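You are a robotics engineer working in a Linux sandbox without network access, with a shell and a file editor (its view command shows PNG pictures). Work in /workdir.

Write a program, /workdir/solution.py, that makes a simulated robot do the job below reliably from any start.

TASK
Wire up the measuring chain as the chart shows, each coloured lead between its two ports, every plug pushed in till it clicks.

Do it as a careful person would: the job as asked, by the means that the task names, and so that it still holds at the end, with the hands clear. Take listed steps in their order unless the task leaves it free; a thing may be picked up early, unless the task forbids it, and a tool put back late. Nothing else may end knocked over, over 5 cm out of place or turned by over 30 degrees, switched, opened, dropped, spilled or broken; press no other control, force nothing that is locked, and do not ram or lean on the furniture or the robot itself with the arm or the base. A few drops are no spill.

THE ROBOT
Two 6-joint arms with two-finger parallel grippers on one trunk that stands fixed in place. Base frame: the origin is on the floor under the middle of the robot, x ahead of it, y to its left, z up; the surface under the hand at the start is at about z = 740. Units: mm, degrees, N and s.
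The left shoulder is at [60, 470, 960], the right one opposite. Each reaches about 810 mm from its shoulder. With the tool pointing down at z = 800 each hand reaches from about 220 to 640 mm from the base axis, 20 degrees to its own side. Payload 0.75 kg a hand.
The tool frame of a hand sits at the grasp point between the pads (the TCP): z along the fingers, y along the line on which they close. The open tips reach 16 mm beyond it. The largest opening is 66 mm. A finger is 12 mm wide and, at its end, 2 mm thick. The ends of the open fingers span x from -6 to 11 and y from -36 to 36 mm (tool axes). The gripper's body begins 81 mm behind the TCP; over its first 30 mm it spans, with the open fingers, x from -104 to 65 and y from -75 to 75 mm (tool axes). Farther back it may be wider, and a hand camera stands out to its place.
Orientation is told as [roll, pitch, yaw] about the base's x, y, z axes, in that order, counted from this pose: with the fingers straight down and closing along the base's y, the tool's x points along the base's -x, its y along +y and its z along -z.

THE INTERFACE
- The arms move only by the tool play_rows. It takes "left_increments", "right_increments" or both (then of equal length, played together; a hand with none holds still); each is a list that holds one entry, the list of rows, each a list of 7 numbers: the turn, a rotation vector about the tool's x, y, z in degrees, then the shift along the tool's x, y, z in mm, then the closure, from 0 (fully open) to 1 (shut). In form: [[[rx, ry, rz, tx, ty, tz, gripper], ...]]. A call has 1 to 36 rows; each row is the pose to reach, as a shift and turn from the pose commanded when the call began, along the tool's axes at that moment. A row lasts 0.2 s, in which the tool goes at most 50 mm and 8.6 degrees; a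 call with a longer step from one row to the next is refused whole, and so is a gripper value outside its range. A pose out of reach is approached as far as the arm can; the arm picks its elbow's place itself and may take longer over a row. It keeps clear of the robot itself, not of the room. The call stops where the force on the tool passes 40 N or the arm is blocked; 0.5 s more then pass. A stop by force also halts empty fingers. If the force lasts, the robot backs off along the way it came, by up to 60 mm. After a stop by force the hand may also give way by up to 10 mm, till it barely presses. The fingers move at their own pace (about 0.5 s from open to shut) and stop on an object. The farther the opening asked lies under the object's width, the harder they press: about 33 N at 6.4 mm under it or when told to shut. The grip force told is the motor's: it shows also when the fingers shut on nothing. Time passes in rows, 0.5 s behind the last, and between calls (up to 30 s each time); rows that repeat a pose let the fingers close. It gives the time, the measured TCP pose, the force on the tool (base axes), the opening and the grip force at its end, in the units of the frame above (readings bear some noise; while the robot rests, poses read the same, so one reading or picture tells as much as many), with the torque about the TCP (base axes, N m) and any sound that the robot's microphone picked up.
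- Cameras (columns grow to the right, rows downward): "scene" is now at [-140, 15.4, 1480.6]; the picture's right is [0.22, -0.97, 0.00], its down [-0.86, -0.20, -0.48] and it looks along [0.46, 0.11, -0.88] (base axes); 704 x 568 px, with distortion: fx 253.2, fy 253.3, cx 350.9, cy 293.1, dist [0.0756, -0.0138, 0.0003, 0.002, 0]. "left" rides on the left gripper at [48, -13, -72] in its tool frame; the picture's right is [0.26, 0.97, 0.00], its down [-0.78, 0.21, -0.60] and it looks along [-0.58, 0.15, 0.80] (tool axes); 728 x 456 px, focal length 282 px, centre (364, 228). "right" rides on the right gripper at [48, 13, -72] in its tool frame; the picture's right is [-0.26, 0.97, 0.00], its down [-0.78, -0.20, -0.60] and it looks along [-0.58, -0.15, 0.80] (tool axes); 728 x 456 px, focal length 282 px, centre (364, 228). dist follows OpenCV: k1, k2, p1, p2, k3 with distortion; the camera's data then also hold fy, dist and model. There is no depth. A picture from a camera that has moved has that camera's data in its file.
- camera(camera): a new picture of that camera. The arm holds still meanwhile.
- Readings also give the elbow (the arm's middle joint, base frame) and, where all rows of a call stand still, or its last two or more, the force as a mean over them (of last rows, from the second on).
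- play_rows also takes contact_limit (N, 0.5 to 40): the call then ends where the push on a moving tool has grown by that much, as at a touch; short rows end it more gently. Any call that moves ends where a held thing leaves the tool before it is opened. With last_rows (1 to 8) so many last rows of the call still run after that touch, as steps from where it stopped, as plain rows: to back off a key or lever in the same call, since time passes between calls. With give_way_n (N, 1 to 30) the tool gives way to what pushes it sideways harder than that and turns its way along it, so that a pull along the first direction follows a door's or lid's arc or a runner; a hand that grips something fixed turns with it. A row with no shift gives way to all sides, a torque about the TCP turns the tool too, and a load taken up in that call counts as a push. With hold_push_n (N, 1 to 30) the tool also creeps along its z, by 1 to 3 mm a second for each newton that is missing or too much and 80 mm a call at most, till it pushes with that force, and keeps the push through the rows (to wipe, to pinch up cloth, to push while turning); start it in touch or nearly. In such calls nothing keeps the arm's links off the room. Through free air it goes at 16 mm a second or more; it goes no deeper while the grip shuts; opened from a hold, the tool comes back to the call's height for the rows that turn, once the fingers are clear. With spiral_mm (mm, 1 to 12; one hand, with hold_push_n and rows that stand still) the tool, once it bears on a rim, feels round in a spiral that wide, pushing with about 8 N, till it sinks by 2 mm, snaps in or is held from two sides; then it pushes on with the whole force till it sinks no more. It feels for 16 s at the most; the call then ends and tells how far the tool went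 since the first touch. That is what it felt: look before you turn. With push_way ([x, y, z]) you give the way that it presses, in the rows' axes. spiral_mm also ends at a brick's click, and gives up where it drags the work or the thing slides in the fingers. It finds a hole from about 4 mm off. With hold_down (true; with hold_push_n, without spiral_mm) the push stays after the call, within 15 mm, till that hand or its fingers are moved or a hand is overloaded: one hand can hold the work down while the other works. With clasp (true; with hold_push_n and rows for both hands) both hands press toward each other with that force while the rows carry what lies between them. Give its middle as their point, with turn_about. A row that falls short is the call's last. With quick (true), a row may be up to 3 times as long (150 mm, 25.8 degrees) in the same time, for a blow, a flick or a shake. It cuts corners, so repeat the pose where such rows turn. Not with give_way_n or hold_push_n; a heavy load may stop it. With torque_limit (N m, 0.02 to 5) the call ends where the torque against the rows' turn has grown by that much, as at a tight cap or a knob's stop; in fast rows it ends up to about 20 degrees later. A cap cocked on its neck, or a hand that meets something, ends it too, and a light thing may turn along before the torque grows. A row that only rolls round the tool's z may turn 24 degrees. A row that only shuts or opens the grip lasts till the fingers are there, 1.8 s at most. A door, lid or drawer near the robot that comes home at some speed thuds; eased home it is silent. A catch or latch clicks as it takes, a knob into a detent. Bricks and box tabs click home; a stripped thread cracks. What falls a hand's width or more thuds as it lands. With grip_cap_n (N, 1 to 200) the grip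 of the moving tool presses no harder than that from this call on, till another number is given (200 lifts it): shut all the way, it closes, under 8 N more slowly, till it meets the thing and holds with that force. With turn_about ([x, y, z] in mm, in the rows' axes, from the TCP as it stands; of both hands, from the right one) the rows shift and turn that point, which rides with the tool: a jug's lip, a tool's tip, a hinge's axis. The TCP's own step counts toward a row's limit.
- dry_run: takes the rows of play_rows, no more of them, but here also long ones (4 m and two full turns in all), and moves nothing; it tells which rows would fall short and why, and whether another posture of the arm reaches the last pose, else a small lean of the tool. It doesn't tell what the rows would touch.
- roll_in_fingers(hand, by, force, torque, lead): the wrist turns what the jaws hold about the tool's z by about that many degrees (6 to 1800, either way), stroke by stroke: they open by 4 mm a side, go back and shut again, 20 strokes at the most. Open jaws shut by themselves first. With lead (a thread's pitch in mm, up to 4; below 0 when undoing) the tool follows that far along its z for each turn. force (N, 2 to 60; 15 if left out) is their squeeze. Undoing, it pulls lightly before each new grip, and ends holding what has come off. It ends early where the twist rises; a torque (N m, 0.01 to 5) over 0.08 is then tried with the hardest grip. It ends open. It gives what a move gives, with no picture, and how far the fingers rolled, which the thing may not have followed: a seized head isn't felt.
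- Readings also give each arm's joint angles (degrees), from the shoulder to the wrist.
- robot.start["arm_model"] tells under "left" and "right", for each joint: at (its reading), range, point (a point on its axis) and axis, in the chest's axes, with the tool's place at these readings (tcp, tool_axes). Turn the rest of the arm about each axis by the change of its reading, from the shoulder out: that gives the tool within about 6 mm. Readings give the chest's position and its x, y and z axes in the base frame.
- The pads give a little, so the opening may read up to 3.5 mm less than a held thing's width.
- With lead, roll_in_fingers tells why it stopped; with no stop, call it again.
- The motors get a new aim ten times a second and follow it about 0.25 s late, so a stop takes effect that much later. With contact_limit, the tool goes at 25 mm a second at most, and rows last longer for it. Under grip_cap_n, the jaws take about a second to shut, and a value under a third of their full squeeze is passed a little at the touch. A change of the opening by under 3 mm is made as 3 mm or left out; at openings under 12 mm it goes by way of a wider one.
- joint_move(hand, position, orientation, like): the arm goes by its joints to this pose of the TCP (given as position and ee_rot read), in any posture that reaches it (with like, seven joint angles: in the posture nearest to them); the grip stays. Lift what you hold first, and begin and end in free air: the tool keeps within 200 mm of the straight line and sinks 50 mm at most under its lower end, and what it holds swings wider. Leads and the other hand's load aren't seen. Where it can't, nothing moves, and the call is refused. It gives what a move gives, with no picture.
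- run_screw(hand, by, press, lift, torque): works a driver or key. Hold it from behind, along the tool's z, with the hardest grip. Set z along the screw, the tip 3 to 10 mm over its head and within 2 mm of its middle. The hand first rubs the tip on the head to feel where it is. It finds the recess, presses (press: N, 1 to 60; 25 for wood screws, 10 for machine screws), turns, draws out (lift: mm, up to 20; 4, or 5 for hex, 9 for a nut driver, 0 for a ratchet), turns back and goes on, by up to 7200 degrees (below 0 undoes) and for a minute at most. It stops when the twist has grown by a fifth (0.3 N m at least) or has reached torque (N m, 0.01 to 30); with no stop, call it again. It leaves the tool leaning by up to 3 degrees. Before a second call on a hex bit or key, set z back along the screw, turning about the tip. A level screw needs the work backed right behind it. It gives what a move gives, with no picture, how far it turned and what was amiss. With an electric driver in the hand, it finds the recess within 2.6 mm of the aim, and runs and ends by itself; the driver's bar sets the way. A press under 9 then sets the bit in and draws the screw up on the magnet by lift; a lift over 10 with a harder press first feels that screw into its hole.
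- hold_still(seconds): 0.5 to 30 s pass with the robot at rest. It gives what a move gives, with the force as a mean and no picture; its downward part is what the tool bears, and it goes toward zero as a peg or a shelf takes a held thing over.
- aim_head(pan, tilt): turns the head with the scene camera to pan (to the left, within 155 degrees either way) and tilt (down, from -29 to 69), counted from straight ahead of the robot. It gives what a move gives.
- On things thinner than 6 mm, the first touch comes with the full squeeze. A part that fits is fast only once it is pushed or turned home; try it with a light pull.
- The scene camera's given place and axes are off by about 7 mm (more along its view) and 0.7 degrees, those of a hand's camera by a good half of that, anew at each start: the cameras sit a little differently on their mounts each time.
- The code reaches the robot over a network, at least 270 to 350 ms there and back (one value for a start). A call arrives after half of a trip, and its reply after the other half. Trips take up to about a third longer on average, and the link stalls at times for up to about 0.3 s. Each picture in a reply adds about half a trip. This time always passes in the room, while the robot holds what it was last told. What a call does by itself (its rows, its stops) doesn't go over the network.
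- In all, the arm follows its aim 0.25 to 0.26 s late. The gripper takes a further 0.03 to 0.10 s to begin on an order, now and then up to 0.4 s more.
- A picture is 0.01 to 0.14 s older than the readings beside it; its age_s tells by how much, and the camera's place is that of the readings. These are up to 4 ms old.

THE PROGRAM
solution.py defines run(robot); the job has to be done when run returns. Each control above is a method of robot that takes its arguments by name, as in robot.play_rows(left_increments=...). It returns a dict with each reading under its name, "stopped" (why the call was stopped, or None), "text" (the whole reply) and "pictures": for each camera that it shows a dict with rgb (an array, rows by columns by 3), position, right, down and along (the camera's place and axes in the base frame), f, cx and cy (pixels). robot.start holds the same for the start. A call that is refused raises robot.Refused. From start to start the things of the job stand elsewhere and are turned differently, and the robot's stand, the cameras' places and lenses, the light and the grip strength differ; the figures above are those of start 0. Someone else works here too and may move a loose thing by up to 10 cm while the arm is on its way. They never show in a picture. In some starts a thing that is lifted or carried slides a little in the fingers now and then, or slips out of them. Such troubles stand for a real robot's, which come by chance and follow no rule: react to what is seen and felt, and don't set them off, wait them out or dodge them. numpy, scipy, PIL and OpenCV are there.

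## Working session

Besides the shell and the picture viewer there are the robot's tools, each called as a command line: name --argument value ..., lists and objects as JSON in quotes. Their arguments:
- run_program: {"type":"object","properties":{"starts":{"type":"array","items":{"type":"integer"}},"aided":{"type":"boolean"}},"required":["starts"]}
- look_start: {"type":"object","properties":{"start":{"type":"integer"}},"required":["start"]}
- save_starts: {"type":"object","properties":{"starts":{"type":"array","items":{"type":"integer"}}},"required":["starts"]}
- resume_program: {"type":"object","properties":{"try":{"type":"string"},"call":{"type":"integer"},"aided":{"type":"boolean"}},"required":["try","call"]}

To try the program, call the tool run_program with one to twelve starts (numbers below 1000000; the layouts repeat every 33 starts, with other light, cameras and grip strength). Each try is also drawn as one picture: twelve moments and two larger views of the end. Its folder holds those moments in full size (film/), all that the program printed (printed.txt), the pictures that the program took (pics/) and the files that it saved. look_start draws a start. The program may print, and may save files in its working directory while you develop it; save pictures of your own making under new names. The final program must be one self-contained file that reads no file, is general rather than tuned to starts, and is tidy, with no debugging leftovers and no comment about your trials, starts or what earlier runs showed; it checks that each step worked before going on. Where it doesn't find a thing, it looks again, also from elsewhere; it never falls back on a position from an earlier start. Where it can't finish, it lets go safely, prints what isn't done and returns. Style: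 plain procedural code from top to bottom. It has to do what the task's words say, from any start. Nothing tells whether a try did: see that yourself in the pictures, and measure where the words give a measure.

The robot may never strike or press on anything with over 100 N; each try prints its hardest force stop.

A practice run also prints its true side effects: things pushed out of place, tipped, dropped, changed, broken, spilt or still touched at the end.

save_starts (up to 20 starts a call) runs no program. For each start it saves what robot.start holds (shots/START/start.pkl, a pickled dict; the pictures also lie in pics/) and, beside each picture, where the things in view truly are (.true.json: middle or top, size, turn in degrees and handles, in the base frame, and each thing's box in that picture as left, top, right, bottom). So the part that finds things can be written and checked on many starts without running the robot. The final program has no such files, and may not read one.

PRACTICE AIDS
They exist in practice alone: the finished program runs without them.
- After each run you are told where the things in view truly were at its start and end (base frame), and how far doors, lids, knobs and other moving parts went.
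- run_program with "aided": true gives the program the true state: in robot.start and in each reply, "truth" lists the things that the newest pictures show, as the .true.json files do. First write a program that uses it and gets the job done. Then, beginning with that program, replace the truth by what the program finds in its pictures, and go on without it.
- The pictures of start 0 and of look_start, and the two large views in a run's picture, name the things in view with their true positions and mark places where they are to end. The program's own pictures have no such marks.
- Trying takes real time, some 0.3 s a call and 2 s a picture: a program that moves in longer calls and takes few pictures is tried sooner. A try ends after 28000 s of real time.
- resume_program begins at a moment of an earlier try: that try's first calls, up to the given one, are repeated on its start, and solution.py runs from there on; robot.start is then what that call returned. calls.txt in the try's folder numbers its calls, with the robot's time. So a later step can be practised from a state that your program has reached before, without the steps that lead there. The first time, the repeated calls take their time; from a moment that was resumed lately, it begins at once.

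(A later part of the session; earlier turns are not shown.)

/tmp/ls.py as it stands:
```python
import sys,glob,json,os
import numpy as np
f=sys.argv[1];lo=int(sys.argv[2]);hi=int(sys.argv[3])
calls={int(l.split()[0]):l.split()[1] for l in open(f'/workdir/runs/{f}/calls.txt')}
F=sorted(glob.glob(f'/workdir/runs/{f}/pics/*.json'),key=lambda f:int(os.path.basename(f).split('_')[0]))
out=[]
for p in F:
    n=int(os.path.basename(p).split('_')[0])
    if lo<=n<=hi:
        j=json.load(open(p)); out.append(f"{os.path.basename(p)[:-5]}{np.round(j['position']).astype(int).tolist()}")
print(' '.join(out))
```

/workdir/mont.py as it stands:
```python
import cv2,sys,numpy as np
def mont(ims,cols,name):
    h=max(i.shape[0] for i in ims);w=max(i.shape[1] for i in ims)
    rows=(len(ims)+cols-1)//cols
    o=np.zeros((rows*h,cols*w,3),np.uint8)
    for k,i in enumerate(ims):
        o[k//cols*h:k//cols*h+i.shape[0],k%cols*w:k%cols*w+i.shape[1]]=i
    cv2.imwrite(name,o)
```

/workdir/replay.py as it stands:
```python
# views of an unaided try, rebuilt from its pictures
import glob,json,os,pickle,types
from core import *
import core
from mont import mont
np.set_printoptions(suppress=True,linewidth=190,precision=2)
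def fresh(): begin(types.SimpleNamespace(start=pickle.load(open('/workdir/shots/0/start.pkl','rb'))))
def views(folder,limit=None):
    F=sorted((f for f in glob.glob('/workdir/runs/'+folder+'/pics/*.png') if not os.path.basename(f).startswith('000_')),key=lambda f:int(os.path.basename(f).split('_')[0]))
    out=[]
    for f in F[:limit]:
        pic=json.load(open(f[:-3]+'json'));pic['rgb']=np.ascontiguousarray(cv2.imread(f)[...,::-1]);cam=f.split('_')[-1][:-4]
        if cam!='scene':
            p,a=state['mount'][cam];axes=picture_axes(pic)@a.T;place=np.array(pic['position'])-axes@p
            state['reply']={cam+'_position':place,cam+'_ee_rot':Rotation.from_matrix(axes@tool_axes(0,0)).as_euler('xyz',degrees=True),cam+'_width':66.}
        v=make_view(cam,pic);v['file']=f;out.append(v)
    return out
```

View /workdir/runs/044_start6630/film.png

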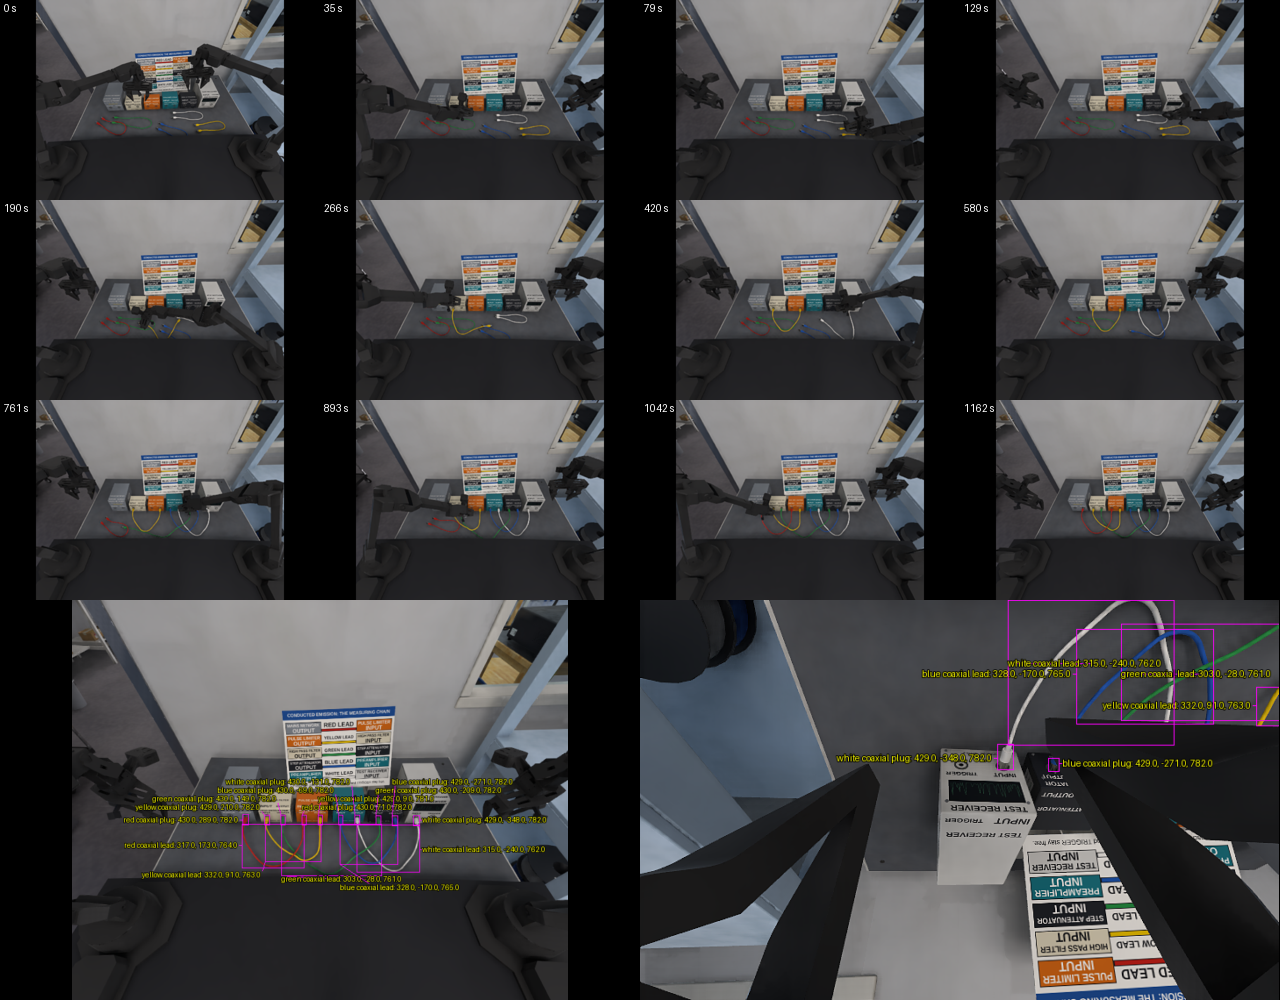

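run_program --starts '[6604,6606,6610,6619,6624,6625,6626,6627,6628,6629,6631,6632]'

```text
start 6604: the program ran to its end; ended at 1998 s after 866 calls; force stops 1, the hardest at 40 N; side effects: none; picture: runs/045_start6604/film.png
truly, at the start (base frame, mm): red coaxial lead middle [352.0, 169.0, 743.0]; red coaxial plug middle [356.0, 295.0, 747.0], turned 18.0 degrees; red coaxial plug middle [399.0, 286.0, 747.0], turned 56.0 degrees; yellow coaxial lead middle [367.0, -314.0, 743.0]; yellow coaxial plug middle [349.0, -200.0, 747.0], turned 25.0 degrees; yellow coaxial plug middle [387.0, -203.0, 747.0], turned 162.0 degrees; green coaxial lead middle [486.0, 103.0, 743.0]; green coaxial plug middle [462.0, 255.0, 747.0], turned 180.0 degrees; green coaxial plug middle [505.0, 262.0, 747.0], turned 29.0 degrees; blue coaxial lead middle [337.0, -88.0, 743.0]; blue coaxial plug middle [329.0, 26.0, 747.0], turned 94.0 degrees; blue coaxial plug middle [373.0, 20.0, 747.0], turned 148.0 degrees; white coaxial lead middle [441.0, -225.0, 743.0]; white coaxial plug middle [442.0, -98.0, 747.0], turned 153.0 degrees; white coaxial plug middle [485.0, -107.0, 747.0], turned 24.0 degrees
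truly, at the end (base frame, mm): red coaxial lead middle [416.0, 229.0, 761.0]; red coaxial plug middle [529.0, 338.0, 782.0], turned 89.0 degrees; red coaxial plug middle [530.0, 121.0, 781.0], turned -78.0 degrees; yellow coaxial lead middle [434.0, 168.0, 762.0]; yellow coaxial plug middle [530.0, 261.0, 782.0], turned -87.0 degrees; yellow coaxial plug middle [530.0, 59.0, 782.0], turned -90.0 degrees; green coaxial lead middle [497.0, 25.0, 781.0]; green coaxial plug middle [529.0, 200.0, 782.0], turned -93.0 degrees; green coaxial plug middle [530.0, -159.0, 782.0], turned -91.0 degrees; blue coaxial lead middle [427.0, -121.0, 767.0]; blue coaxial plug middle [529.0, -20.0, 782.0], turned 81.0 degrees; blue coaxial plug middle [530.0, -221.0, 782.0], turned 94.0 degrees; white coaxial lead middle [416.0, -191.0, 762.0]; white coaxial plug middle [530.0, -81.0, 782.0], turned 87.0 degrees; white coaxial plug middle [529.0, -299.0, 783.0], turned -149.0 degrees
All ten plugs have clicked home.

start 6606: the program ran to its end; ended at 1691 s after 712 calls; force stops 2, the hardest at 47 N; side effects: none; picture: runs/045_start6606/film.png
truly, at the start (base frame, mm): red coaxial lead middle [371.0, 216.0, 743.0]; red coaxial plug middle [352.0, 328.0, 747.0], turned 73.0 degrees; red coaxial plug middle [393.0, 344.0, 747.0], turned 44.0 degrees; yellow coaxial lead middle [288.0, -380.0, 743.0]; yellow coaxial plug middle [270.0, -267.0, 747.0], turned 30.0 degrees; yellow coaxial plug middle [314.0, -268.0, 747.0], turned 159.0 degrees; green coaxial lead middle [446.0, 11.0, 743.0]; green coaxial plug middle [402.0, 159.0, 747.0], turned -171.0 degrees; green coaxial plug middle [445.0, 171.0, 747.0], turned 36.0 degrees; blue coaxial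 lead middle [335.0, -139.0, 743.0]; blue coaxial plug middle [317.0, -25.0, 747.0], turned 128.0 degrees; blue coaxial plug middle [361.0, -27.0, 747.0], turned 145.0 degrees; white coaxial lead middle [414.0, -260.0, 743.0]; white coaxial plug middle [398.0, -135.0, 747.0], turned 158.0 degrees; white coaxial plug middle [442.0, -137.0, 747.0], turned 24.0 degrees
truly, at the end (base frame, mm): red coaxial lead middle [368.0, 144.0, 763.0]; red coaxial plug middle [479.0, 239.0, 783.0], turned 102.0 degrees; red coaxial plug middle [479.0, 22.0, 782.0], turned -92.0 degrees; yellow coaxial lead middle [382.0, 68.0, 767.0]; yellow coaxial plug middle [480.0, 161.0, 782.0], turned -85.0 degrees; yellow coaxial plug middle [480.0, -41.0, 782.0], turned 89.0 degrees; green coaxial lead middle [356.0, -80.0, 766.0]; green coaxial plug middle [479.0, 98.0, 782.0], turned -87.0 degrees; green coaxial plug middle [480.0, -259.0, 782.0], turned -90.0 degrees; blue coaxial lead middle [378.0, -221.0, 765.0]; blue coaxial plug middle [480.0, -119.0, 782.0], turned -89.0 degrees; blue coaxial plug middle [480.0, -321.0, 782.0], turned -92.0 degrees; white coaxial lead middle [366.0, -289.0, 761.0]; white coaxial plug middle [480.0, -181.0, 782.0], turned -84.0 degrees; white coaxial plug middle [480.0, -399.0, 782.0], turned 92.0 degrees
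All ten plugs have clicked home.

start 6610: the program ran to its end; ended at 1539 s after 629 calls; force stops 1, the hardest at 40 N; side effects: none; picture: runs/045_start6610/film.png
truly, at the start (base frame, mm): red coaxial lead middle [348.0, 297.0, 743.0]; red coaxial plug middle [369.0, 422.0, 747.0], turned 10.0 degrees; red coaxial plug middle [410.0, 407.0, 747.0], turned 48.0 degrees; yellow coaxial lead middle [408.0, -319.0, 743.0]; yellow coaxial plug middle [328.0, -237.0, 747.0], turned 64.0 degrees; yellow coaxial plug middle [364.0, -213.0, 747.0], turned -166.0 degrees; green coaxial lead middle [466.0, 64.0, 743.0]; green coaxial plug middle [460.0, 191.0, 747.0], turned -176.0 degrees; green coaxial plug middle [503.0, 200.0, 747.0], turned 63.0 degrees; blue coaxial lead middle [433.0, -117.0, 743.0]; blue coaxial plug middle [455.0, -36.0, 748.0], turned 160.0 degrees; blue coaxial plug middle [499.0, -27.0, 748.0], turned 110.0 degrees; white coaxial lead middle [486.0, -285.0, 743.0]; white coaxial plug middle [430.0, -172.0, 748.0], turned 176.0 degrees; white coaxial plug middle [472.0, -159.0, 747.0], turned 42.0 degrees
truly, at the end (base frame, mm): red coaxial lead middle [415.0, 183.0, 764.0]; red coaxial plug middle [529.0, 289.0, 782.0], turned 117.0 degrees; red coaxial plug middle [529.0, 72.0, 782.0], turned -146.0 degrees; yellow coaxial lead middle [431.0, 125.0, 771.0]; yellow coaxial plug middle [529.0, 211.0, 781.0], turned -81.0 degrees; yellow coaxial plug middle [529.0, 10.0, 782.0], turned -79.0 degrees; green coaxial lead middle [468.0, -10.0, 781.0]; green coaxial plug middle [529.0, 149.0, 782.0], turned -90.0 degrees; green coaxial plug middle [529.0, -208.0, 782.0], turned 87.0 degrees; blue coaxial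 lead middle [434.0, -154.0, 764.0]; blue coaxial plug middle [530.0, -69.0, 782.0], turned 89.0 degrees; blue coaxial plug middle [530.0, -271.0, 782.0], turned 89.0 degrees; white coaxial lead middle [416.0, -240.0, 761.0]; white coaxial plug middle [530.0, -131.0, 782.0], turned 86.0 degrees; white coaxial plug middle [530.0, -349.0, 782.0], turned -91.0 degrees
All ten plugs have clicked home.

start 6619: the program ran to its end; ended at 1173 s after 505 calls; force stops 0; side effects: none; picture: runs/045_start6619/film.png
truly, at the start (base frame, mm): red coaxial lead middle [444.0, 281.0, 743.0]; red coaxial plug middle [437.0, 408.0, 747.0], turned 16.0 degrees; red coaxial plug middle [481.0, 403.0, 747.0], turned 143.0 degrees; yellow coaxial lead middle [355.0, -344.0, 743.0]; yellow coaxial plug middle [352.0, -227.0, 747.0], turned 44.0 degrees; yellow coaxial plug middle [395.0, -240.0, 747.0], turned 159.0 degrees; green coaxial lead middle [561.0, 190.0, 790.0]; green coaxial plug middle [460.0, 283.0, 748.0], turned 32.0 degrees; green coaxial plug middle [497.0, 307.0, 747.0], turned 39.0 degrees; blue coaxial lead middle [456.0, -132.0, 743.0]; blue coaxial plug middle [439.0, -19.0, 747.0], turned 55.0 degrees; blue coaxial plug middle [484.0, -21.0, 747.0], turned 163.0 degrees; white coaxial lead middle [467.0, -285.0, 744.0]; white coaxial plug middle [471.0, -156.0, 748.0], turned -93.0 degrees; white coaxial plug middle [508.0, -168.0, 747.0], turned 150.0 degrees
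truly, at the end (base frame, mm): red coaxial lead middle [416.0, 181.0, 761.0]; red coaxial plug middle [530.0, 289.0, 782.0], turned 57.0 degrees; red coaxial plug middle [529.0, 72.0, 782.0], turned 71.0 degrees; yellow coaxial lead middle [428.0, 111.0, 767.0]; yellow coaxial plug middle [530.0, 211.0, 782.0], turned -93.0 degrees; yellow coaxial plug middle [530.0, 9.0, 782.0], turned -90.0 degrees; green coaxial lead middle [403.0, -20.0, 756.0]; green coaxial plug middle [529.0, -208.0, 781.0], turned -95.0 degrees; green coaxial plug middle [529.0, 148.0, 782.0], turned -88.0 degrees; blue coaxial lead middle [453.0, -171.0, 786.0]; blue coaxial plug middle [529.0, -69.0, 783.0], turned 93.0 degrees; blue coaxial plug middle [529.0, -271.0, 782.0], turned 95.0 degrees; white coaxial lead middle [416.0, -244.0, 766.0]; white coaxial plug middle [529.0, -132.0, 782.0], turned 92.0 degrees; white coaxial plug middle [530.0, -349.0, 782.0], turned -91.0 degrees
All ten plugs have clicked home.

start 6624: the program ran to its end; ended at 1240 s after 520 calls; force stops 0; side effects: none; picture: runs/045_start6624/film.png
truly, at the start (base frame, mm): red coaxial lead middle [337.0, 60.0, 746.0]; red coaxial plug middle [275.0, 169.0, 747.0], turned 22.0 degrees; red coaxial plug middle [314.0, 185.0, 748.0], turned 13.0 degrees; yellow coaxial lead middle [234.0, -343.0, 743.0]; yellow coaxial plug middle [263.0, -232.0, 747.0], turned -25.0 degrees; yellow coaxial plug middle [303.0, -252.0, 747.0], turned -24.0 degrees; green coaxial lead middle [391.0, 102.0, 743.0]; green coaxial plug middle [396.0, 268.0, 747.0], turned 43.0 degrees; green coaxial plug middle [437.0, 245.0, 747.0], turned 97.0 degrees; blue coaxial lead middle [421.0, -73.0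, 744.0]; blue coaxial plug middle [398.0, 31.0, 748.0], turned -17.0 degrees; blue coaxial plug middle [441.0, 47.0, 747.0], turned 162.0 degrees; white coaxial lead middle [456.0, -362.0, 743.0]; white coaxial plug middle [425.0, -240.0, 747.0], turned 178.0 degrees; white coaxial plug middle [468.0, -235.0, 747.0], turned 19.0 degrees; wiring chart middle [734.0, -72.0, 898.0], turned -92.0 degrees
truly, at the end (base frame, mm): red coaxial lead middle [366.0, 128.0, 763.0]; red coaxial plug middle [480.0, 239.0, 782.0], turned 96.0 degrees; red coaxial plug middle [480.0, 21.0, 782.0], turned -92.0 degrees; yellow coaxial lead middle [378.0, 59.0, 762.0]; yellow coaxial plug middle [480.0, 160.0, 782.0], turned 89.0 degrees; yellow coaxial plug middle [480.0, -41.0, 782.0], turned 83.0 degrees; green coaxial lead middle [351.0, -81.0, 760.0]; green coaxial plug middle [480.0, 99.0, 782.0], turned -87.0 degrees; green coaxial plug middle [479.0, -259.0, 782.0], turned -89.0 degrees; blue coaxial lead middle [379.0, -221.0, 764.0]; blue coaxial plug middle [479.0, -120.0, 782.0], turned 89.0 degrees; blue coaxial plug middle [479.0, -321.0, 783.0], turned 140.0 degrees; white coaxial lead middle [365.0, -287.0, 761.0]; white coaxial plug middle [479.0, -182.0, 782.0], turned -82.0 degrees; white coaxial plug middle [479.0, -398.0, 782.0], turned -89.0 degrees
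All ten plugs have clicked home.

start 6625: the program ran to its end; ended at 1497 s after 629 calls; force stops 1, the hardest at 40 N; side effects: none; picture: runs/045_start6625/film.png
truly, at the start (base frame, mm): red coaxial lead middle [380.0, 67.0, 745.0]; red coaxial plug middle [308.0, 165.0, 747.0], turned 27.0 degrees; red coaxial plug middle [337.0, 189.0, 748.0], turned 13.0 degrees; yellow coaxial lead middle [242.0, -386.0, 743.0]; yellow coaxial plug middle [247.0, -272.0, 747.0], turned -11.0 degrees; yellow coaxial plug middle [290.0, -282.0, 747.0], turned -2.0 degrees; green coaxial lead middle [412.0, 129.0, 743.0]; green coaxial plug middle [414.0, 287.0, 747.0], turned 157.0 degrees; green coaxial plug middle [458.0, 280.0, 747.0], turned 19.0 degrees; blue coaxial lead middle [315.0, -151.0, 743.0]; blue coaxial plug middle [317.0, -37.0, 747.0], turned 82.0 degrees; blue coaxial plug middle [360.0, -46.0, 747.0], turned 144.0 degrees; white coaxial lead middle [452.0, -334.0, 743.0]; white coaxial plug middle [390.0, -234.0, 747.0], turned -153.0 degrees; white coaxial plug middle [425.0, -208.0, 747.0], turned 46.0 degrees
truly, at the end (base frame, mm): red coaxial lead middle [430.0, 125.0, 773.0]; red coaxial plug middle [480.0, 239.0, 782.0], turned -94.0 degrees; red coaxial plug middle [479.0, 20.0, 782.0], turned -87.0 degrees; yellow coaxial lead middle [390.0, 42.0, 770.0]; yellow coaxial plug middle [479.0, 160.0, 781.0], turned -85.0 degrees; yellow coaxial plug middle [480.0, -41.0, 782.0], turned -89.0 degrees; green coaxial lead middle [352.0, -82.0, 758.0]; green coaxial plug middle [480.0, 99.0, 782.0], turned -85.0 degrees; green coaxial plug middle [479.0, -258.0, 782.0], turned -88.0 degrees; blue coaxial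 lead middle [377.0, -219.0, 764.0]; blue coaxial plug middle [480.0, -119.0, 782.0], turned -87.0 degrees; blue coaxial plug middle [479.0, -320.0, 782.0], turned -88.0 degrees; white coaxial lead middle [367.0, -282.0, 762.0]; white coaxial plug middle [480.0, -181.0, 782.0], turned -85.0 degrees; white coaxial plug middle [479.0, -399.0, 782.0], turned -92.0 degrees
All ten plugs have clicked home.

start 6626: the program ran to its end; ended at 1114 s after 470 calls; force stops 0; side effects: none; picture: runs/045_start6626/film.png
truly, at the start (base frame, mm): red coaxial lead middle [394.0, 238.0, 743.0]; red coaxial plug middle [390.0, 349.0, 747.0], turned 87.0 degrees; red coaxial plug middle [433.0, 361.0, 747.0], turned 38.0 degrees; yellow coaxial lead middle [281.0, -354.0, 743.0]; yellow coaxial plug middle [276.0, -240.0, 747.0], turned 21.0 degrees; yellow coaxial plug middle [320.0, -247.0, 748.0], turned 140.0 degrees; green coaxial lead middle [410.0, 33.0, 748.0]; green coaxial plug middle [402.0, 162.0, 747.0], turned 154.0 degrees; green coaxial plug middle [443.0, 148.0, 747.0], turned 142.0 degrees; blue coaxial lead middle [320.0, -170.0, 743.0]; blue coaxial plug middle [309.0, -63.0, 747.0], turned 12.0 degrees; blue coaxial plug middle [350.0, -80.0, 747.0], turned 0.0 degrees; white coaxial lead middle [453.0, -184.0, 743.0]; white coaxial plug middle [415.0, -64.0, 748.0], turned 164.0 degrees; white coaxial plug middle [458.0, -56.0, 748.0], turned 29.0 degrees
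truly, at the end (base frame, mm): red coaxial lead middle [368.0, 143.0, 763.0]; red coaxial plug middle [480.0, 239.0, 782.0], turned 95.0 degrees; red coaxial plug middle [480.0, 21.0, 782.0], turned -19.0 degrees; yellow coaxial lead middle [384.0, 69.0, 771.0]; yellow coaxial plug middle [479.0, 161.0, 781.0], turned -43.0 degrees; yellow coaxial plug middle [479.0, -40.0, 782.0], turned 84.0 degrees; green coaxial lead middle [377.0, -59.0, 772.0]; green coaxial plug middle [480.0, 99.0, 782.0], turned 91.0 degrees; green coaxial plug middle [479.0, -259.0, 782.0], turned -93.0 degrees; blue coaxial lead middle [382.0, -230.0, 766.0]; blue coaxial plug middle [479.0, -120.0, 782.0], turned -95.0 degrees; blue coaxial plug middle [479.0, -321.0, 782.0], turned -86.0 degrees; white coaxial lead middle [366.0, -288.0, 761.0]; white coaxial plug middle [480.0, -181.0, 782.0], turned -89.0 degrees; white coaxial plug middle [479.0, -398.0, 782.0], turned -91.0 degrees
All ten plugs have clicked home.

start 6627: the program ran to its end; ended at 1375 s after 579 calls; force stops 0; side effects: none; picture: runs/045_start6627/film.png
truly, at the start (base frame, mm): red coaxial lead middle [382.0, 308.0, 749.0]; red coaxial plug middle [327.0, 421.0, 747.0], turned -169.0 degrees; red coaxial plug middle [370.0, 431.0, 747.0], turned 43.0 degrees; yellow coaxial lead middle [283.0, -245.0, 743.0]; yellow coaxial plug middle [273.0, -132.0, 747.0], turned 25.0 degrees; yellow coaxial plug middle [317.0, -136.0, 747.0], turned 155.0 degrees; green coaxial lead middle [351.0, 194.0, 743.0]; green coaxial plug middle [389.0, 348.0, 748.0], turned 18.0 degrees; green coaxial plug middle [430.0, 331.0, 747.0], turned 17.0 degrees; blue coaxial lead middle [326.0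, 34.0, 745.0]; blue coaxial plug middle [299.0, 144.0, 748.0], turned -135.0 degrees; blue coaxial plug middle [345.0, 148.0, 748.0], turned -132.0 degrees; white coaxial lead middle [463.0, -234.0, 743.0]; white coaxial plug middle [430.0, -118.0, 747.0], turned -172.0 degrees; white coaxial plug middle [471.0, -104.0, 747.0], turned 27.0 degrees
truly, at the end (base frame, mm): red coaxial lead middle [393.0, 205.0, 819.0]; red coaxial plug middle [480.0, 120.0, 782.0], turned -89.0 degrees; red coaxial plug middle [480.0, 338.0, 782.0], turned -88.0 degrees; yellow coaxial lead middle [378.0, 151.0, 766.0]; yellow coaxial plug middle [480.0, 261.0, 782.0], turned 93.0 degrees; yellow coaxial plug middle [479.0, 59.0, 781.0], turned 82.0 degrees; green coaxial lead middle [389.0, 31.0, 778.0]; green coaxial plug middle [480.0, 199.0, 781.0], turned 77.0 degrees; green coaxial plug middle [479.0, -158.0, 782.0], turned -93.0 degrees; blue coaxial lead middle [389.0, -99.0, 785.0]; blue coaxial plug middle [480.0, -19.0, 782.0], turned 86.0 degrees; blue coaxial plug middle [480.0, -221.0, 782.0], turned -90.0 degrees; white coaxial lead middle [367.0, -180.0, 765.0]; white coaxial plug middle [479.0, -82.0, 782.0], turned 72.0 degrees; white coaxial plug middle [479.0, -299.0, 782.0], turned -88.0 degrees
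All ten plugs have clicked home.

start 6628: the program ran to its end; ended at 1119 s after 505 calls; force stops 0; side effects: chain yellow lead a on the floor; chain yellow lead b on the floor; picture: runs/045_start6628/film.png
truly, at the start (base frame, mm): red coaxial lead middle [373.0, 92.0, 743.0]; red coaxial plug middle [345.0, 204.0, 747.0], turned 92.0 degrees; red coaxial plug middle [389.0, 205.0, 747.0], turned 16.0 degrees; yellow coaxial lead middle [318.0, -339.0, 743.0]; yellow coaxial plug middle [297.0, -226.0, 747.0], turned 30.0 degrees; yellow coaxial plug middle [341.0, -227.0, 747.0], turned 160.0 degrees; green coaxial lead middle [457.0, 13.0, 743.0]; green coaxial plug middle [454.0, 161.0, 747.0], turned -178.0 degrees; green coaxial plug middle [498.0, 168.0, 747.0], turned 25.0 degrees; blue coaxial lead middle [295.0, -82.0, 743.0]; blue coaxial plug middle [330.0, 27.0, 748.0], turned 47.0 degrees; blue coaxial plug middle [368.0, 6.0, 748.0], turned 8.0 degrees; white coaxial lead middle [505.0, -222.0, 743.0]; white coaxial plug middle [450.0, -115.0, 748.0], turned -169.0 degrees; white coaxial plug middle [489.0, -94.0, 747.0], turned 38.0 degrees
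truly, at the end (base frame, mm): red coaxial lead middle [421.0, 133.0, 764.0]; red coaxial plug middle [530.0, 239.0, 782.0], turned 111.0 degrees; red coaxial plug middle [529.0, 22.0, 782.0], turned -91.0 degrees; green coaxial lead middle [427.0, -79.0, 774.0]; green coaxial plug middle [530.0, 99.0, 783.0], turned -76.0 degrees; green coaxial plug middle [529.0, -258.0, 782.0], turned -94.0 degrees; blue coaxial lead middle [428.0, -219.0, 765.0]; blue coaxial plug middle [530.0, -119.0, 782.0], turned -90.0 degrees; blue coaxial plug middle [529.0, -321.0, 782.0], turned 82.0 degrees; white coaxial lead middle [416.0, -287.0, 762.0]; white coaxial plug middle [529.0, -182.0, 782.0], turned -91.0 degrees; white coaxial plug middle [529.0, -399.0, 782.0], turned -90.0 degrees
Not done: the yellow lead is not clicked into the high pass filter's input.
Not done: the yellow lead is not clicked into the pulse limiter's output.

start 6629: the program ran to its end; ended at 1129 s after 474 calls; force stops 0; side effects: none; picture: runs/045_start6629/film.png
truly, at the start (base frame, mm): red coaxial lead middle [288.0, 215.0, 743.0]; red coaxial plug middle [266.0, 340.0, 747.0], turned 22.0 degrees; red coaxial plug middle [310.0, 340.0, 747.0], turned 124.0 degrees; yellow coaxial lead middle [216.0, -296.0, 745.0]; yellow coaxial plug middle [236.0, -185.0, 747.0], turned -170.0 degrees; green coaxial lead middle [370.0, 91.0, 743.0]; green coaxial plug middle [367.0, 246.0, 747.0], turned 157.0 degrees; green coaxial plug middle [410.0, 235.0, 747.0], turned 0.0 degrees; blue coaxial lead middle [284.0, -110.0, 743.0]; blue coaxial plug middle [294.0, -3.0, 747.0], turned 96.0 degrees; blue coaxial plug middle [334.0, -22.0, 748.0], turned 32.0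 degrees; white coaxial lead middle [325.0, -238.0, 743.0]; white coaxial plug middle [362.0, -117.0, 747.0], turned 129.0 degrees; white coaxial plug middle [401.0, -137.0, 747.0], turned 59.0 degrees; wiring chart middle [693.0, -73.0, 898.0], turned -92.0 degrees
truly, at the end (base frame, mm): red coaxial lead middle [316.0, 177.0, 767.0]; red coaxial plug middle [430.0, 289.0, 783.0], turned 113.0 degrees; red coaxial plug middle [430.0, 71.0, 782.0], turned -144.0 degrees; yellow coaxial lead middle [329.0, 109.0, 765.0]; yellow coaxial plug middle [429.0, 10.0, 782.0], turned -93.0 degrees; yellow coaxial plug middle [430.0, 210.0, 782.0], turned -90.0 degrees; green coaxial lead middle [303.0, -32.0, 757.0]; green coaxial plug middle [430.0, 149.0, 782.0], turned 89.0 degrees; green coaxial plug middle [430.0, -209.0, 782.0], turned -91.0 degrees; blue coaxial lead middle [332.0, -172.0, 763.0]; blue coaxial plug middle [430.0, -69.0, 782.0], turned -88.0 degrees; blue coaxial plug middle [429.0, -270.0, 782.0], turned -87.0 degrees; white coaxial lead middle [316.0, -239.0, 761.0]; white coaxial plug middle [430.0, -131.0, 782.0], turned -88.0 degrees; white coaxial plug middle [429.0, -348.0, 782.0], turned -90.0 degrees
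All ten plugs have clicked home.

start 6631: the program ran to its end; ended at 1049 s after 450 calls; force stops 0; side effects: none; picture: runs/045_start6631/film.png
truly, at the start (base frame, mm): red coaxial lead middle [260.0, 103.0, 743.0]; red coaxial plug middle [212.0, 220.0, 747.0], turned 20.0 degrees; red coaxial plug middle [256.0, 220.0, 747.0], turned 19.0 degrees; yellow coaxial lead middle [241.0, -389.0, 743.0]; yellow coaxial plug middle [239.0, -275.0, 747.0], turned 21.0 degrees; yellow coaxial plug middle [283.0, -282.0, 747.0], turned 151.0 degrees; green coaxial lead middle [401.0, 75.0, 743.0]; green coaxial plug middle [345.0, 212.0, 747.0], turned -157.0 degrees; green coaxial plug middle [383.0, 235.0, 747.0], turned 49.0 degrees; blue coaxial lead middle [284.0, -106.0, 743.0]; blue coaxial plug middle [256.0, 5.0, 747.0], turned 131.0 degrees; blue coaxial plug middle [300.0, 7.0, 748.0], turned 105.0 degrees; white coaxial lead middle [402.0, -338.0, 743.0]; white coaxial plug middle [363.0, -218.0, 747.0], turned 180.0 degrees; white coaxial plug middle [407.0, -211.0, 747.0], turned 22.0 degrees
truly, at the end (base frame, mm): red coaxial lead middle [318.0, 68.0, 763.0]; red coaxial plug middle [430.0, 189.0, 782.0], turned 120.0 degrees; red coaxial plug middle [430.0, -29.0, 782.0], turned -91.0 degrees; yellow coaxial lead middle [328.0, 5.0, 763.0]; yellow coaxial plug middle [429.0, 110.0, 782.0], turned 87.0 degrees; yellow coaxial plug middle [430.0, -91.0, 782.0], turned 88.0 degrees; green coaxial lead middle [305.0, -124.0, 765.0]; green coaxial plug middle [430.0, 48.0, 782.0], turned 87.0 degrees; green coaxial plug middle [429.0, -309.0, 782.0], turned -100.0 degrees; blue coaxial lead middle [330.0, -273.0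, 762.0]; blue coaxial plug middle [430.0, -169.0, 782.0], turned -88.0 degrees; blue coaxial plug middle [430.0, -371.0, 782.0], turned -91.0 degrees; white coaxial lead middle [316.0, -339.0, 761.0]; white coaxial plug middle [430.0, -231.0, 782.0], turned -88.0 degrees; white coaxial plug middle [429.0, -449.0, 782.0], turned -88.0 degrees
All ten plugs have clicked home.

start 6632: the program ran to its end; ended at 1157 s after 498 calls; force stops 0; side effects: none; picture: runs/045_start6632/film.png
truly, at the start (base frame, mm): red coaxial lead middle [265.0, 319.0, 743.0]; red coaxial plug middle [225.0, 439.0, 747.0], turned 38.0 degrees; red coaxial plug middle [269.0, 445.0, 747.0], turned 76.0 degrees; yellow coaxial lead middle [257.0, -241.0, 743.0]; yellow coaxial plug middle [223.0, -131.0, 747.0], turned 38.0 degrees; yellow coaxial plug middle [267.0, -127.0, 747.0], turned 166.0 degrees; green coaxial lead middle [334.0, 122.0, 743.0]; green coaxial plug middle [365.0, 277.0, 747.0], turned 144.0 degrees; green coaxial plug middle [407.0, 262.0, 747.0], turned 19.0 degrees; blue coaxial lead middle [225.0, -25.0, 743.0]; blue coaxial plug middle [215.0, 89.0, 747.0], turned 121.0 degrees; blue coaxial plug middle [259.0, 84.0, 747.0], turned 142.0 degrees; white coaxial lead middle [367.0, -132.0, 743.0]; white coaxial plug middle [362.0, -6.0, 747.0], turned 153.0 degrees; white coaxial plug middle [405.0, -11.0, 747.0], turned 21.0 degrees; wiring chart middle [689.0, -37.0, 898.0], turned -86.0 degrees
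truly, at the end (base frame, mm): red coaxial lead middle [316.0, 230.0, 763.0]; red coaxial plug middle [430.0, 339.0, 783.0], turned -149.0 degrees; red coaxial plug middle [430.0, 121.0, 782.0], turned -82.0 degrees; yellow coaxial lead middle [332.0, 142.0, 765.0]; yellow coaxial plug middle [429.0, 260.0, 782.0], turned 89.0 degrees; yellow coaxial plug middle [429.0, 60.0, 782.0], turned 87.0 degrees; green coaxial lead middle [302.0, 20.0, 759.0]; green coaxial plug middle [430.0, 199.0, 782.0], turned 89.0 degrees; green coaxial plug middle [430.0, -159.0, 782.0], turned -88.0 degrees; blue coaxial lead middle [328.0, -121.0, 764.0]; blue coaxial plug middle [430.0, -19.0, 782.0], turned -86.0 degrees; blue coaxial plug middle [429.0, -220.0, 782.0], turned -91.0 degrees; white coaxial lead middle [315.0, -191.0, 761.0]; white coaxial plug middle [430.0, -82.0, 782.0], turned -86.0 degrees; white coaxial plug middle [429.0, -298.0, 782.0], turned -68.0 degrees
All ten plugs have clicked home.
```

```bash
cd /workdir && cmp core.py solution.py && python3 um.py 045_start6628 && python3 /tmp/ls.py 045_start6628 75 200; python3 - <<'E'
import cv2,glob
from mont import mont
ims=[]
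for j,f in enumerate(sorted(glob.glob('maps/045_start6628_*.png'))[:6]):
    i=cv2.imread(f)[:,150:-80].copy();cv2.putText(i,str(j),(5,30),0,1,(0,255,255),2);ims.append(cv2.resize(i,None,fx=.6,fy=.6,interpolation=cv2.INTER_AREA))
mont(ims,2,'v/a.png')
E
sed -n 78,125p runs/045_start6628/calls.txt | awk '{printf "%s:%s%s ",$1,$2,substr($4,1,1)}'
```

```text
045_start6628 19
078_left[341, 84, 1049] 080_left[281, 255, 1133] 083_left[393, 394, 1091] 085_right[334, -66, 1044] 087_right[276, -235, 1128] 090_right[388, -386, 1088] 094_right[499, -132, 868] 106_right[334, -66, 1046] 108_right[276, -238, 1128] 110_right[387, -385, 1090] 112_left[340, 86, 1049] 115_left[280, 256, 1131] 117_left[393, 395, 1092] 120_right[349, -256, 852] 128_right[410, -347, 835] 142_right[331, -64, 1045] 144_right[278, -238, 1129] 146_right[387, -386, 1090] 148_left[338, 84, 1050] 150_left[280, 254, 1132] 153_left[393, 394, 1090] 156_right[372, -276, 835] 163_right[393, -143, 826] 178_right[331, -66, 1045] 180_right[274, -237, 1128] 182_right[387, -386, 1089] 184_left[338, 83, 1050] 187_left[281, 255, 1130] 189_left[394, 395, 1092] 192_right[320, -43, 855] 198_right[412, -299, 847]
78:189.2p 79:190.6p 80:192.6p 81:199.6p 82:199.9c 83:202.7p 84:203.0c 85:205.8p 86:206.1c 87:209.4p 88:209.7c 89:212.5p 90:212.8c 91:215.6p 92:215.9c 93:221.4p 94:223.6p 95:223.9c 96:227.6p 97:231.0p 98:233.0p 99:234.4p 100:238.7p 101:239.0c 102:242.7p 103:246.1p 104:247.7p 105:250.8p 106:253.8p 107:256.8p 108:259.8p 109:261.6p 110:263.0p 111:265.3p 112:268.5p 113:268.8c 114:271.6p 115:271.9c 116:274.7p 117:275.0c 118:278.4p 119:278.6c 120:281.4p 121:281.7c 122:284.5p 123:284.8c 124:291.3p 125:293.5p 
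```

View /workdir/v/a.png

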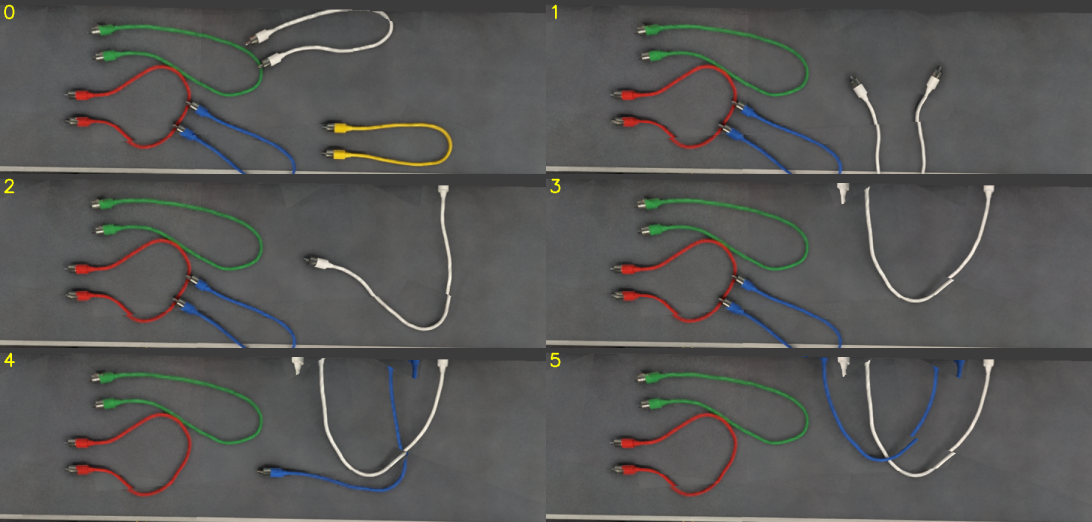

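```bash
cd /workdir && cmp core.py solution.py && echo same && wc -l solution.py && python3 lint.py 2>&1 | tail -5; grep -n "open(\|pickle\|truth\|np.load\|imwrite\|\.save(" solution.py | head; sed -n 1,90p solution.py
```

```text
same
1773 solution.py
Traceback (most recent call last):
  File "/workdir/lint.py", line 2, in <module>
    s=open(sys.argv[1]).read();t=ast.parse(s)
           ~~~~~~~~^^^
IndexError: list index out of range
"""Wire up the measuring chain: five coaxial leads, ten plugs, two arms."""
from contextlib import suppress
from itertools import combinations, permutations

import cv2
import numpy as np
from scipy.optimize import least_squares
from scipy.spatial.transform import Rotation

HANDS = ("left", "right")
SIDE = {"left": 1.0, "right": -1.0}

# The lengths of the arm's links, and the gripper's largest opening.
UPPER_ARM, FOREARM, HAND_LENGTH = 305.94, 300.0, 200.0
FULL_OPENING = 66.0

# Corners of a finger in tool axes, tip first; y counts from the pad's face.
FINGER = np.array([[x, y, z] for z, xs, ys in ((16, (-1.7, 8.5), (0, 2.2)), (-39.5, (-24, 18.5), (2, 18)),
                                               (-53.5, (-31, 25), (3, 24)), (-78, (-31, 21), (4, 24)))
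                   for x in xs for y in ys], float)

# The instruments from left to right with their heights. The row's frame has its origin on the
# table in the middle of the front faces: x into the boxes, y to the left, z up.
TABLE_Z, TABLE_EDGE = 740.0, -270.0
BOXES = {"mains network": 122, "high pass filter": 80, "pulse limiter": 80,
         "preamplifier": 85, "step attenuator": 82, "test receiver": 132}
BOX_PITCH, BOX_WIDTH = 140.0, 120.0
BOX_Y = {name: (2.5 - i) * BOX_PITCH for i, name in enumerate(BOXES)}
PORT_OFFSET, PORT_HEIGHT = 31.0, 42.0
PORTS = np.array([[0.0, y + side * PORT_OFFSET, PORT_HEIGHT] for y in BOX_Y.values() for side in (1, -1)])

# The chart: each lead runs from one instrument's OUTPUT (its right port) to another's INPUT (its left port).
CHART = {"red": ("mains network", "pulse limiter"), "yellow": ("pulse limiter", "high pass filter"),
         "green": ("high pass filter", "step attenuator"), "blue": ("step attenuator", "preamplifier"),
         "white": ("preamplifier", "test receiver")}
LEAD_PORTS = {colour: sorted([2 * list(BOXES).index(source) + 1, 2 * list(BOXES).index(sink)])
              for colour, (source, sink) in CHART.items()}

state = {}


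# ---------------------------------------------------------------- geometry

def unit(v):
    return v / np.linalg.norm(v, axis=-1, keepdims=True)


def turn(axis, degrees):
    """Rotation about the x (0), y (1) or z (2) axis."""
    c, s = np.cos(np.radians(degrees)), np.sin(np.radians(degrees))
    j, k = (axis + 1) % 3, (axis + 2) % 3
    matrix = np.eye(3)
    matrix[j, j], matrix[k, k], matrix[k, j], matrix[j, k] = c, c, s, -s
    return matrix


def tool_axes(yaw, lean, roll=0.0):
    """Axes of a tool that faces along yaw, its fingers leaning forward, rolled about that heading."""
    return turn(2, yaw) @ turn(0, roll) @ turn(1, -lean) @ np.diag([-1.0, 1.0, -1.0])


def from_rotvec(degrees):
    return cv2.Rodrigues(np.radians(np.asarray(degrees, float)))[0]


def to_rotvec(matrix):
    return Rotation.from_matrix(matrix).as_rotvec(degrees=True)


def shoulder(hand):
    return np.array([60.0, 470.0 * SIDE[hand], 960.0])


def forward(hand, q):
    """Place and axes of the tool at the joint angles q."""
    upper = turn(2, q[0]) @ turn(1, q[1])
    fore = upper @ turn(1, q[2])
    axes = fore @ turn(2, q[3]) @ turn(1, q[4]) @ turn(2, q[5])
    return shoulder(hand) + UPPER_ARM * upper[:, 2] + FOREARM * fore[:, 2] + HAND_LENGTH * axes[:, 2], axes


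def inverse(hand, place, axes):
    """Joint angles, elbow up, that give this place and axes."""
    w = place - HAND_LENGTH * axes[:, 2] - shoulder(hand)
    bend = np.arccos(np.clip((w @ w - UPPER_ARM ** 2 - FOREARM ** 2) / (2 * UPPER_ARM * FOREARM), -1, 1))
    lift = np.arctan2(np.hypot(w[0], w[1]), w[2]) - np.arctan2(FOREARM * np.sin(bend), UPPER_ARM + FOREARM * np.cos(bend))
    arm = np.degrees([np.arctan2(w[1], w[0]), lift, bend])
    m = (turn(2, arm[0]) @ turn(1, arm[1] + arm[2])).T @ axes
    wrist = np.degrees([np.arctan2(m[1, 2], m[0, 2]), np.arccos(np.clip(m[2, 2], -1, 1)), np.arctan2(m[2, 1], -m[2, 0])])
    return np.concatenate([arm, wrist])
```

```bash
cd /workdir && ls && ls start0/pics && ls -d tries/* 2>/dev/null | tail -30
```

```text
__pycache__
build.sh
core.py
design.py
dev.py
devrun.py
devsol.py
e1.py
e2.py
e3.py
e4.json
e4.py
ed.py
exp1.py
final_candidate.py
fitarm.py
fitarm2.py
fitarm3.py
geo.py
geo2.py
geo3.py
kin.py
lint.py
maps
mkhover.py
mock.py
mont.py
pics
probe.py
rec.py
replay.py
runs
sfm.py
shots
solution.py
src
src_020
src_027
src_028
src_032
src_036
src_037
src_042
src_044
start0
t1.py
t10.py
t11.py
t12.py
t2.py
t3.py
t4.py
t5.py
t6.py
t7.py
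t8.py
t9.py
t_cal.py
tclose.py
tcord.py
tdrape.py
tgap.py
thold.py
thover.py
thyp.py
thyp2.py
topen.py
torder.py
tplan.py
tport.py
tpush.py
tr.py
tr.sh
traise.py
tseat.py
tshift.py
tsurvey.py
ttri.py
um.py
v
viz.py
000_left.json
000_left.png
000_right.json
000_right.png
000_scene.json
000_scene.png
```

```bash
cd /workdir && cmp core.py solution.py && echo same && python3 lint.py solution.py; python3 -m py_compile solution.py && echo compiles; echo "--- file/truth use:"; grep -n "open(\|pickle\|truth\|np.load\|imwrite\|\.save(" solution.py; echo "--- mentions of trials:"; grep -n -i "trial\|earlier run\|start [0-9]\|layout\|debug\|TODO" solution.py; echo "--- tail:"; tail -90 solution.py; ls runs | tail -5
```

```text
same
unused run
undefined set()
state keys {'errors': 8, 'shifts': 2, 'doubtful': 10, 'failures': 5, 'row': 17, 'tugged': 4, 'reply': 5, 'presses': 6, 'seated': 11, 'grey': 2, 'robot': 2, 'goal': 13, 'closure': 3, 'clicked': 5, 'mount': 2, 'rough row': 2, 'aim': 7, 'clicks': 5, 'sightings': 4}
1774 lines; over 120/140/150: [56, 0, 0] 130
blank runs []
compiles
--- file/truth use:
--- mentions of trials:
--- tail:
        state["tugged"] |= set(LEAD_PORTS[colour]) & state["seated"]
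    if outcome == "failed":
        state["failures"].append(grip)
    elif outcome == "seated":
        state["seated"].add(port)
        state["clicked"].add(port)
    elif outcome == "doubtful":
        state["doubtful"].add(port)
    let_go(hand, max(grip["opening"], 2 * grip["radius"] + 10), 30 * (outcome in ("seated", "doubtful")))
    return outcome


# ---------------------------------------------------------------- the job

MOST_ROUNDS, MOST_PRESSES = 60, 4


def check_ports(views):
    """Doubt each plug that is no longer seen in its port and, once all are in, each one whose cord may have been tugged."""
    suspects = {port for colour, ports in LEAD_PORTS.items() for port in set(ports) & state["seated"]
                if seen_in_port(views, colour, port) < 0.5}
    if not any(open_ports(colour) for colour in CHART):
        suspects |= state["tugged"]
        state["tugged"] = set()
    suspects = {port for port in suspects if state["presses"].count(port) < MOST_PRESSES}
    state["seated"] -= suspects
    state["doubtful"] |= suspects


def settle_doubts():
    """Press each doubtful plug again; one that never clicks is left where it is."""
    for port in sorted(state["doubtful"]):
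        while port in state["doubtful"] and state["presses"].count(port) < MOST_PRESSES:
            press_again(port)
            for hand in HANDS:
                travel(hand, parking_pose(hand))
        if port in state["doubtful"]:
            state["doubtful"].discard(port)
            state["seated"].add(port)


def get_bearings():
    """Find the instruments and learn how each arm stands to them; tells whether that worked."""
    for hand in HANDS:
        move(hand, parking_pose(hand))
    if not find_instruments():
        print("The instruments were not found.")
        return False
    for hand in HANDS:
        if not any(survey(hand, aside) for aside in (0, 40, -30)):
            print(f"The {hand} hand's camera could not make out the ports.")
            return False
    return True


def wire_up():
    """Look at the table, do the best next thing, and go on until every plug is home or nothing more can be done."""
    idle = 0
    for _ in range(MOST_ROUNDS):
        views = scan((0, 30, -25, 55)[idle])
        check_ports(views)
        if state["doubtful"]:
            settle_doubts()
            continue
        if not any(open_ports(colour) for colour in CHART):
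            return
        grip = choose_grip(map_table(views))
        idle = idle + 1 if grip is None else 0
        if idle > 3:
            return
        if grip is not None:
            act(grip)


def run(robot):
    begin(robot)
    try:
        if get_bearings():
            wire_up()
    except robot.Refused as refusal:
        print("The robot refused a move:", refusal)
    for hand in HANDS:
        with suppress(robot.Refused):
            set_grip(hand, FULL_OPENING)
            move(hand, parking_pose(hand), route=joint_path)
    missing = [(colour, port) for colour, ports in LEAD_PORTS.items() for port in ports if port not in state["clicked"]]
    for colour, port in missing:
        print(f"Not done: the {colour} lead is not clicked into the {list(BOXES)[port // 2]}'s {('input', 'output')[port % 2]}.")
    if not missing:
        print("All ten plugs have clicked home.")
045_start6627
045_start6628
045_start6629
045_start6631
045_start6632
```

View /workdir/start0/pics/000_scene.png

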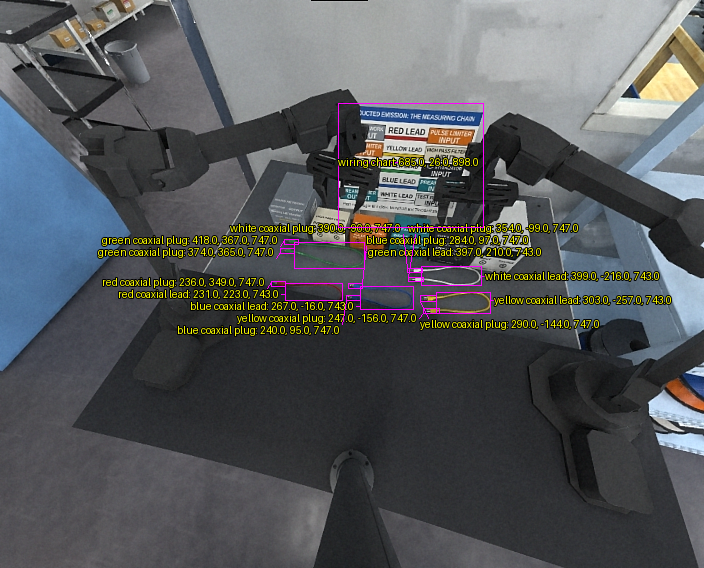

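```bash
cd /workdir && for d in runs/044_* runs/045_*; do echo "$(basename $d): $(tr '\n' '|' < $d/printed.txt | cut -c1-230)"; done; ls runs/045_start6628
```

```text
044_start6600: All ten plugs have clicked home.|
044_start6601: All ten plugs have clicked home.|
044_start6603: All ten plugs have clicked home.|
044_start6608: All ten plugs have clicked home.|
044_start6612: All ten plugs have clicked home.|
044_start6613: All ten plugs have clicked home.|
044_start6615: All ten plugs have clicked home.|
044_start6617: All ten plugs have clicked home.|
044_start6620: All ten plugs have clicked home.|
044_start6622: All ten plugs have clicked home.|
044_start6623: All ten plugs have clicked home.|
044_start6630: All ten plugs have clicked home.|
045_start6604: All ten plugs have clicked home.|
045_start6606: All ten plugs have clicked home.|
045_start6610: All ten plugs have clicked home.|
045_start6619: All ten plugs have clicked home.|
045_start6624: All ten plugs have clicked home.|
045_start6625: All ten plugs have clicked home.|
045_start6626: All ten plugs have clicked home.|
045_start6627: All ten plugs have clicked home.|
045_start6628: Not done: the yellow lead is not clicked into the high pass filter's input.|Not done: the yellow lead is not clicked into the pulse limiter's output.|
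045_start6629: All ten plugs have clicked home.|
045_start6631: All ten plugs have clicked home.|
045_start6632: All ten plugs have clicked home.|
calls.txt
film
film.png
pics
printed.txt
solution.py
```

```bash
cd /workdir && for d in runs/044_* runs/045_*; do cmp -s $d/solution.py solution.py && echo same || echo "DIFFERS $d"; done | sort | uniq -c
```

```text
     24 same
```

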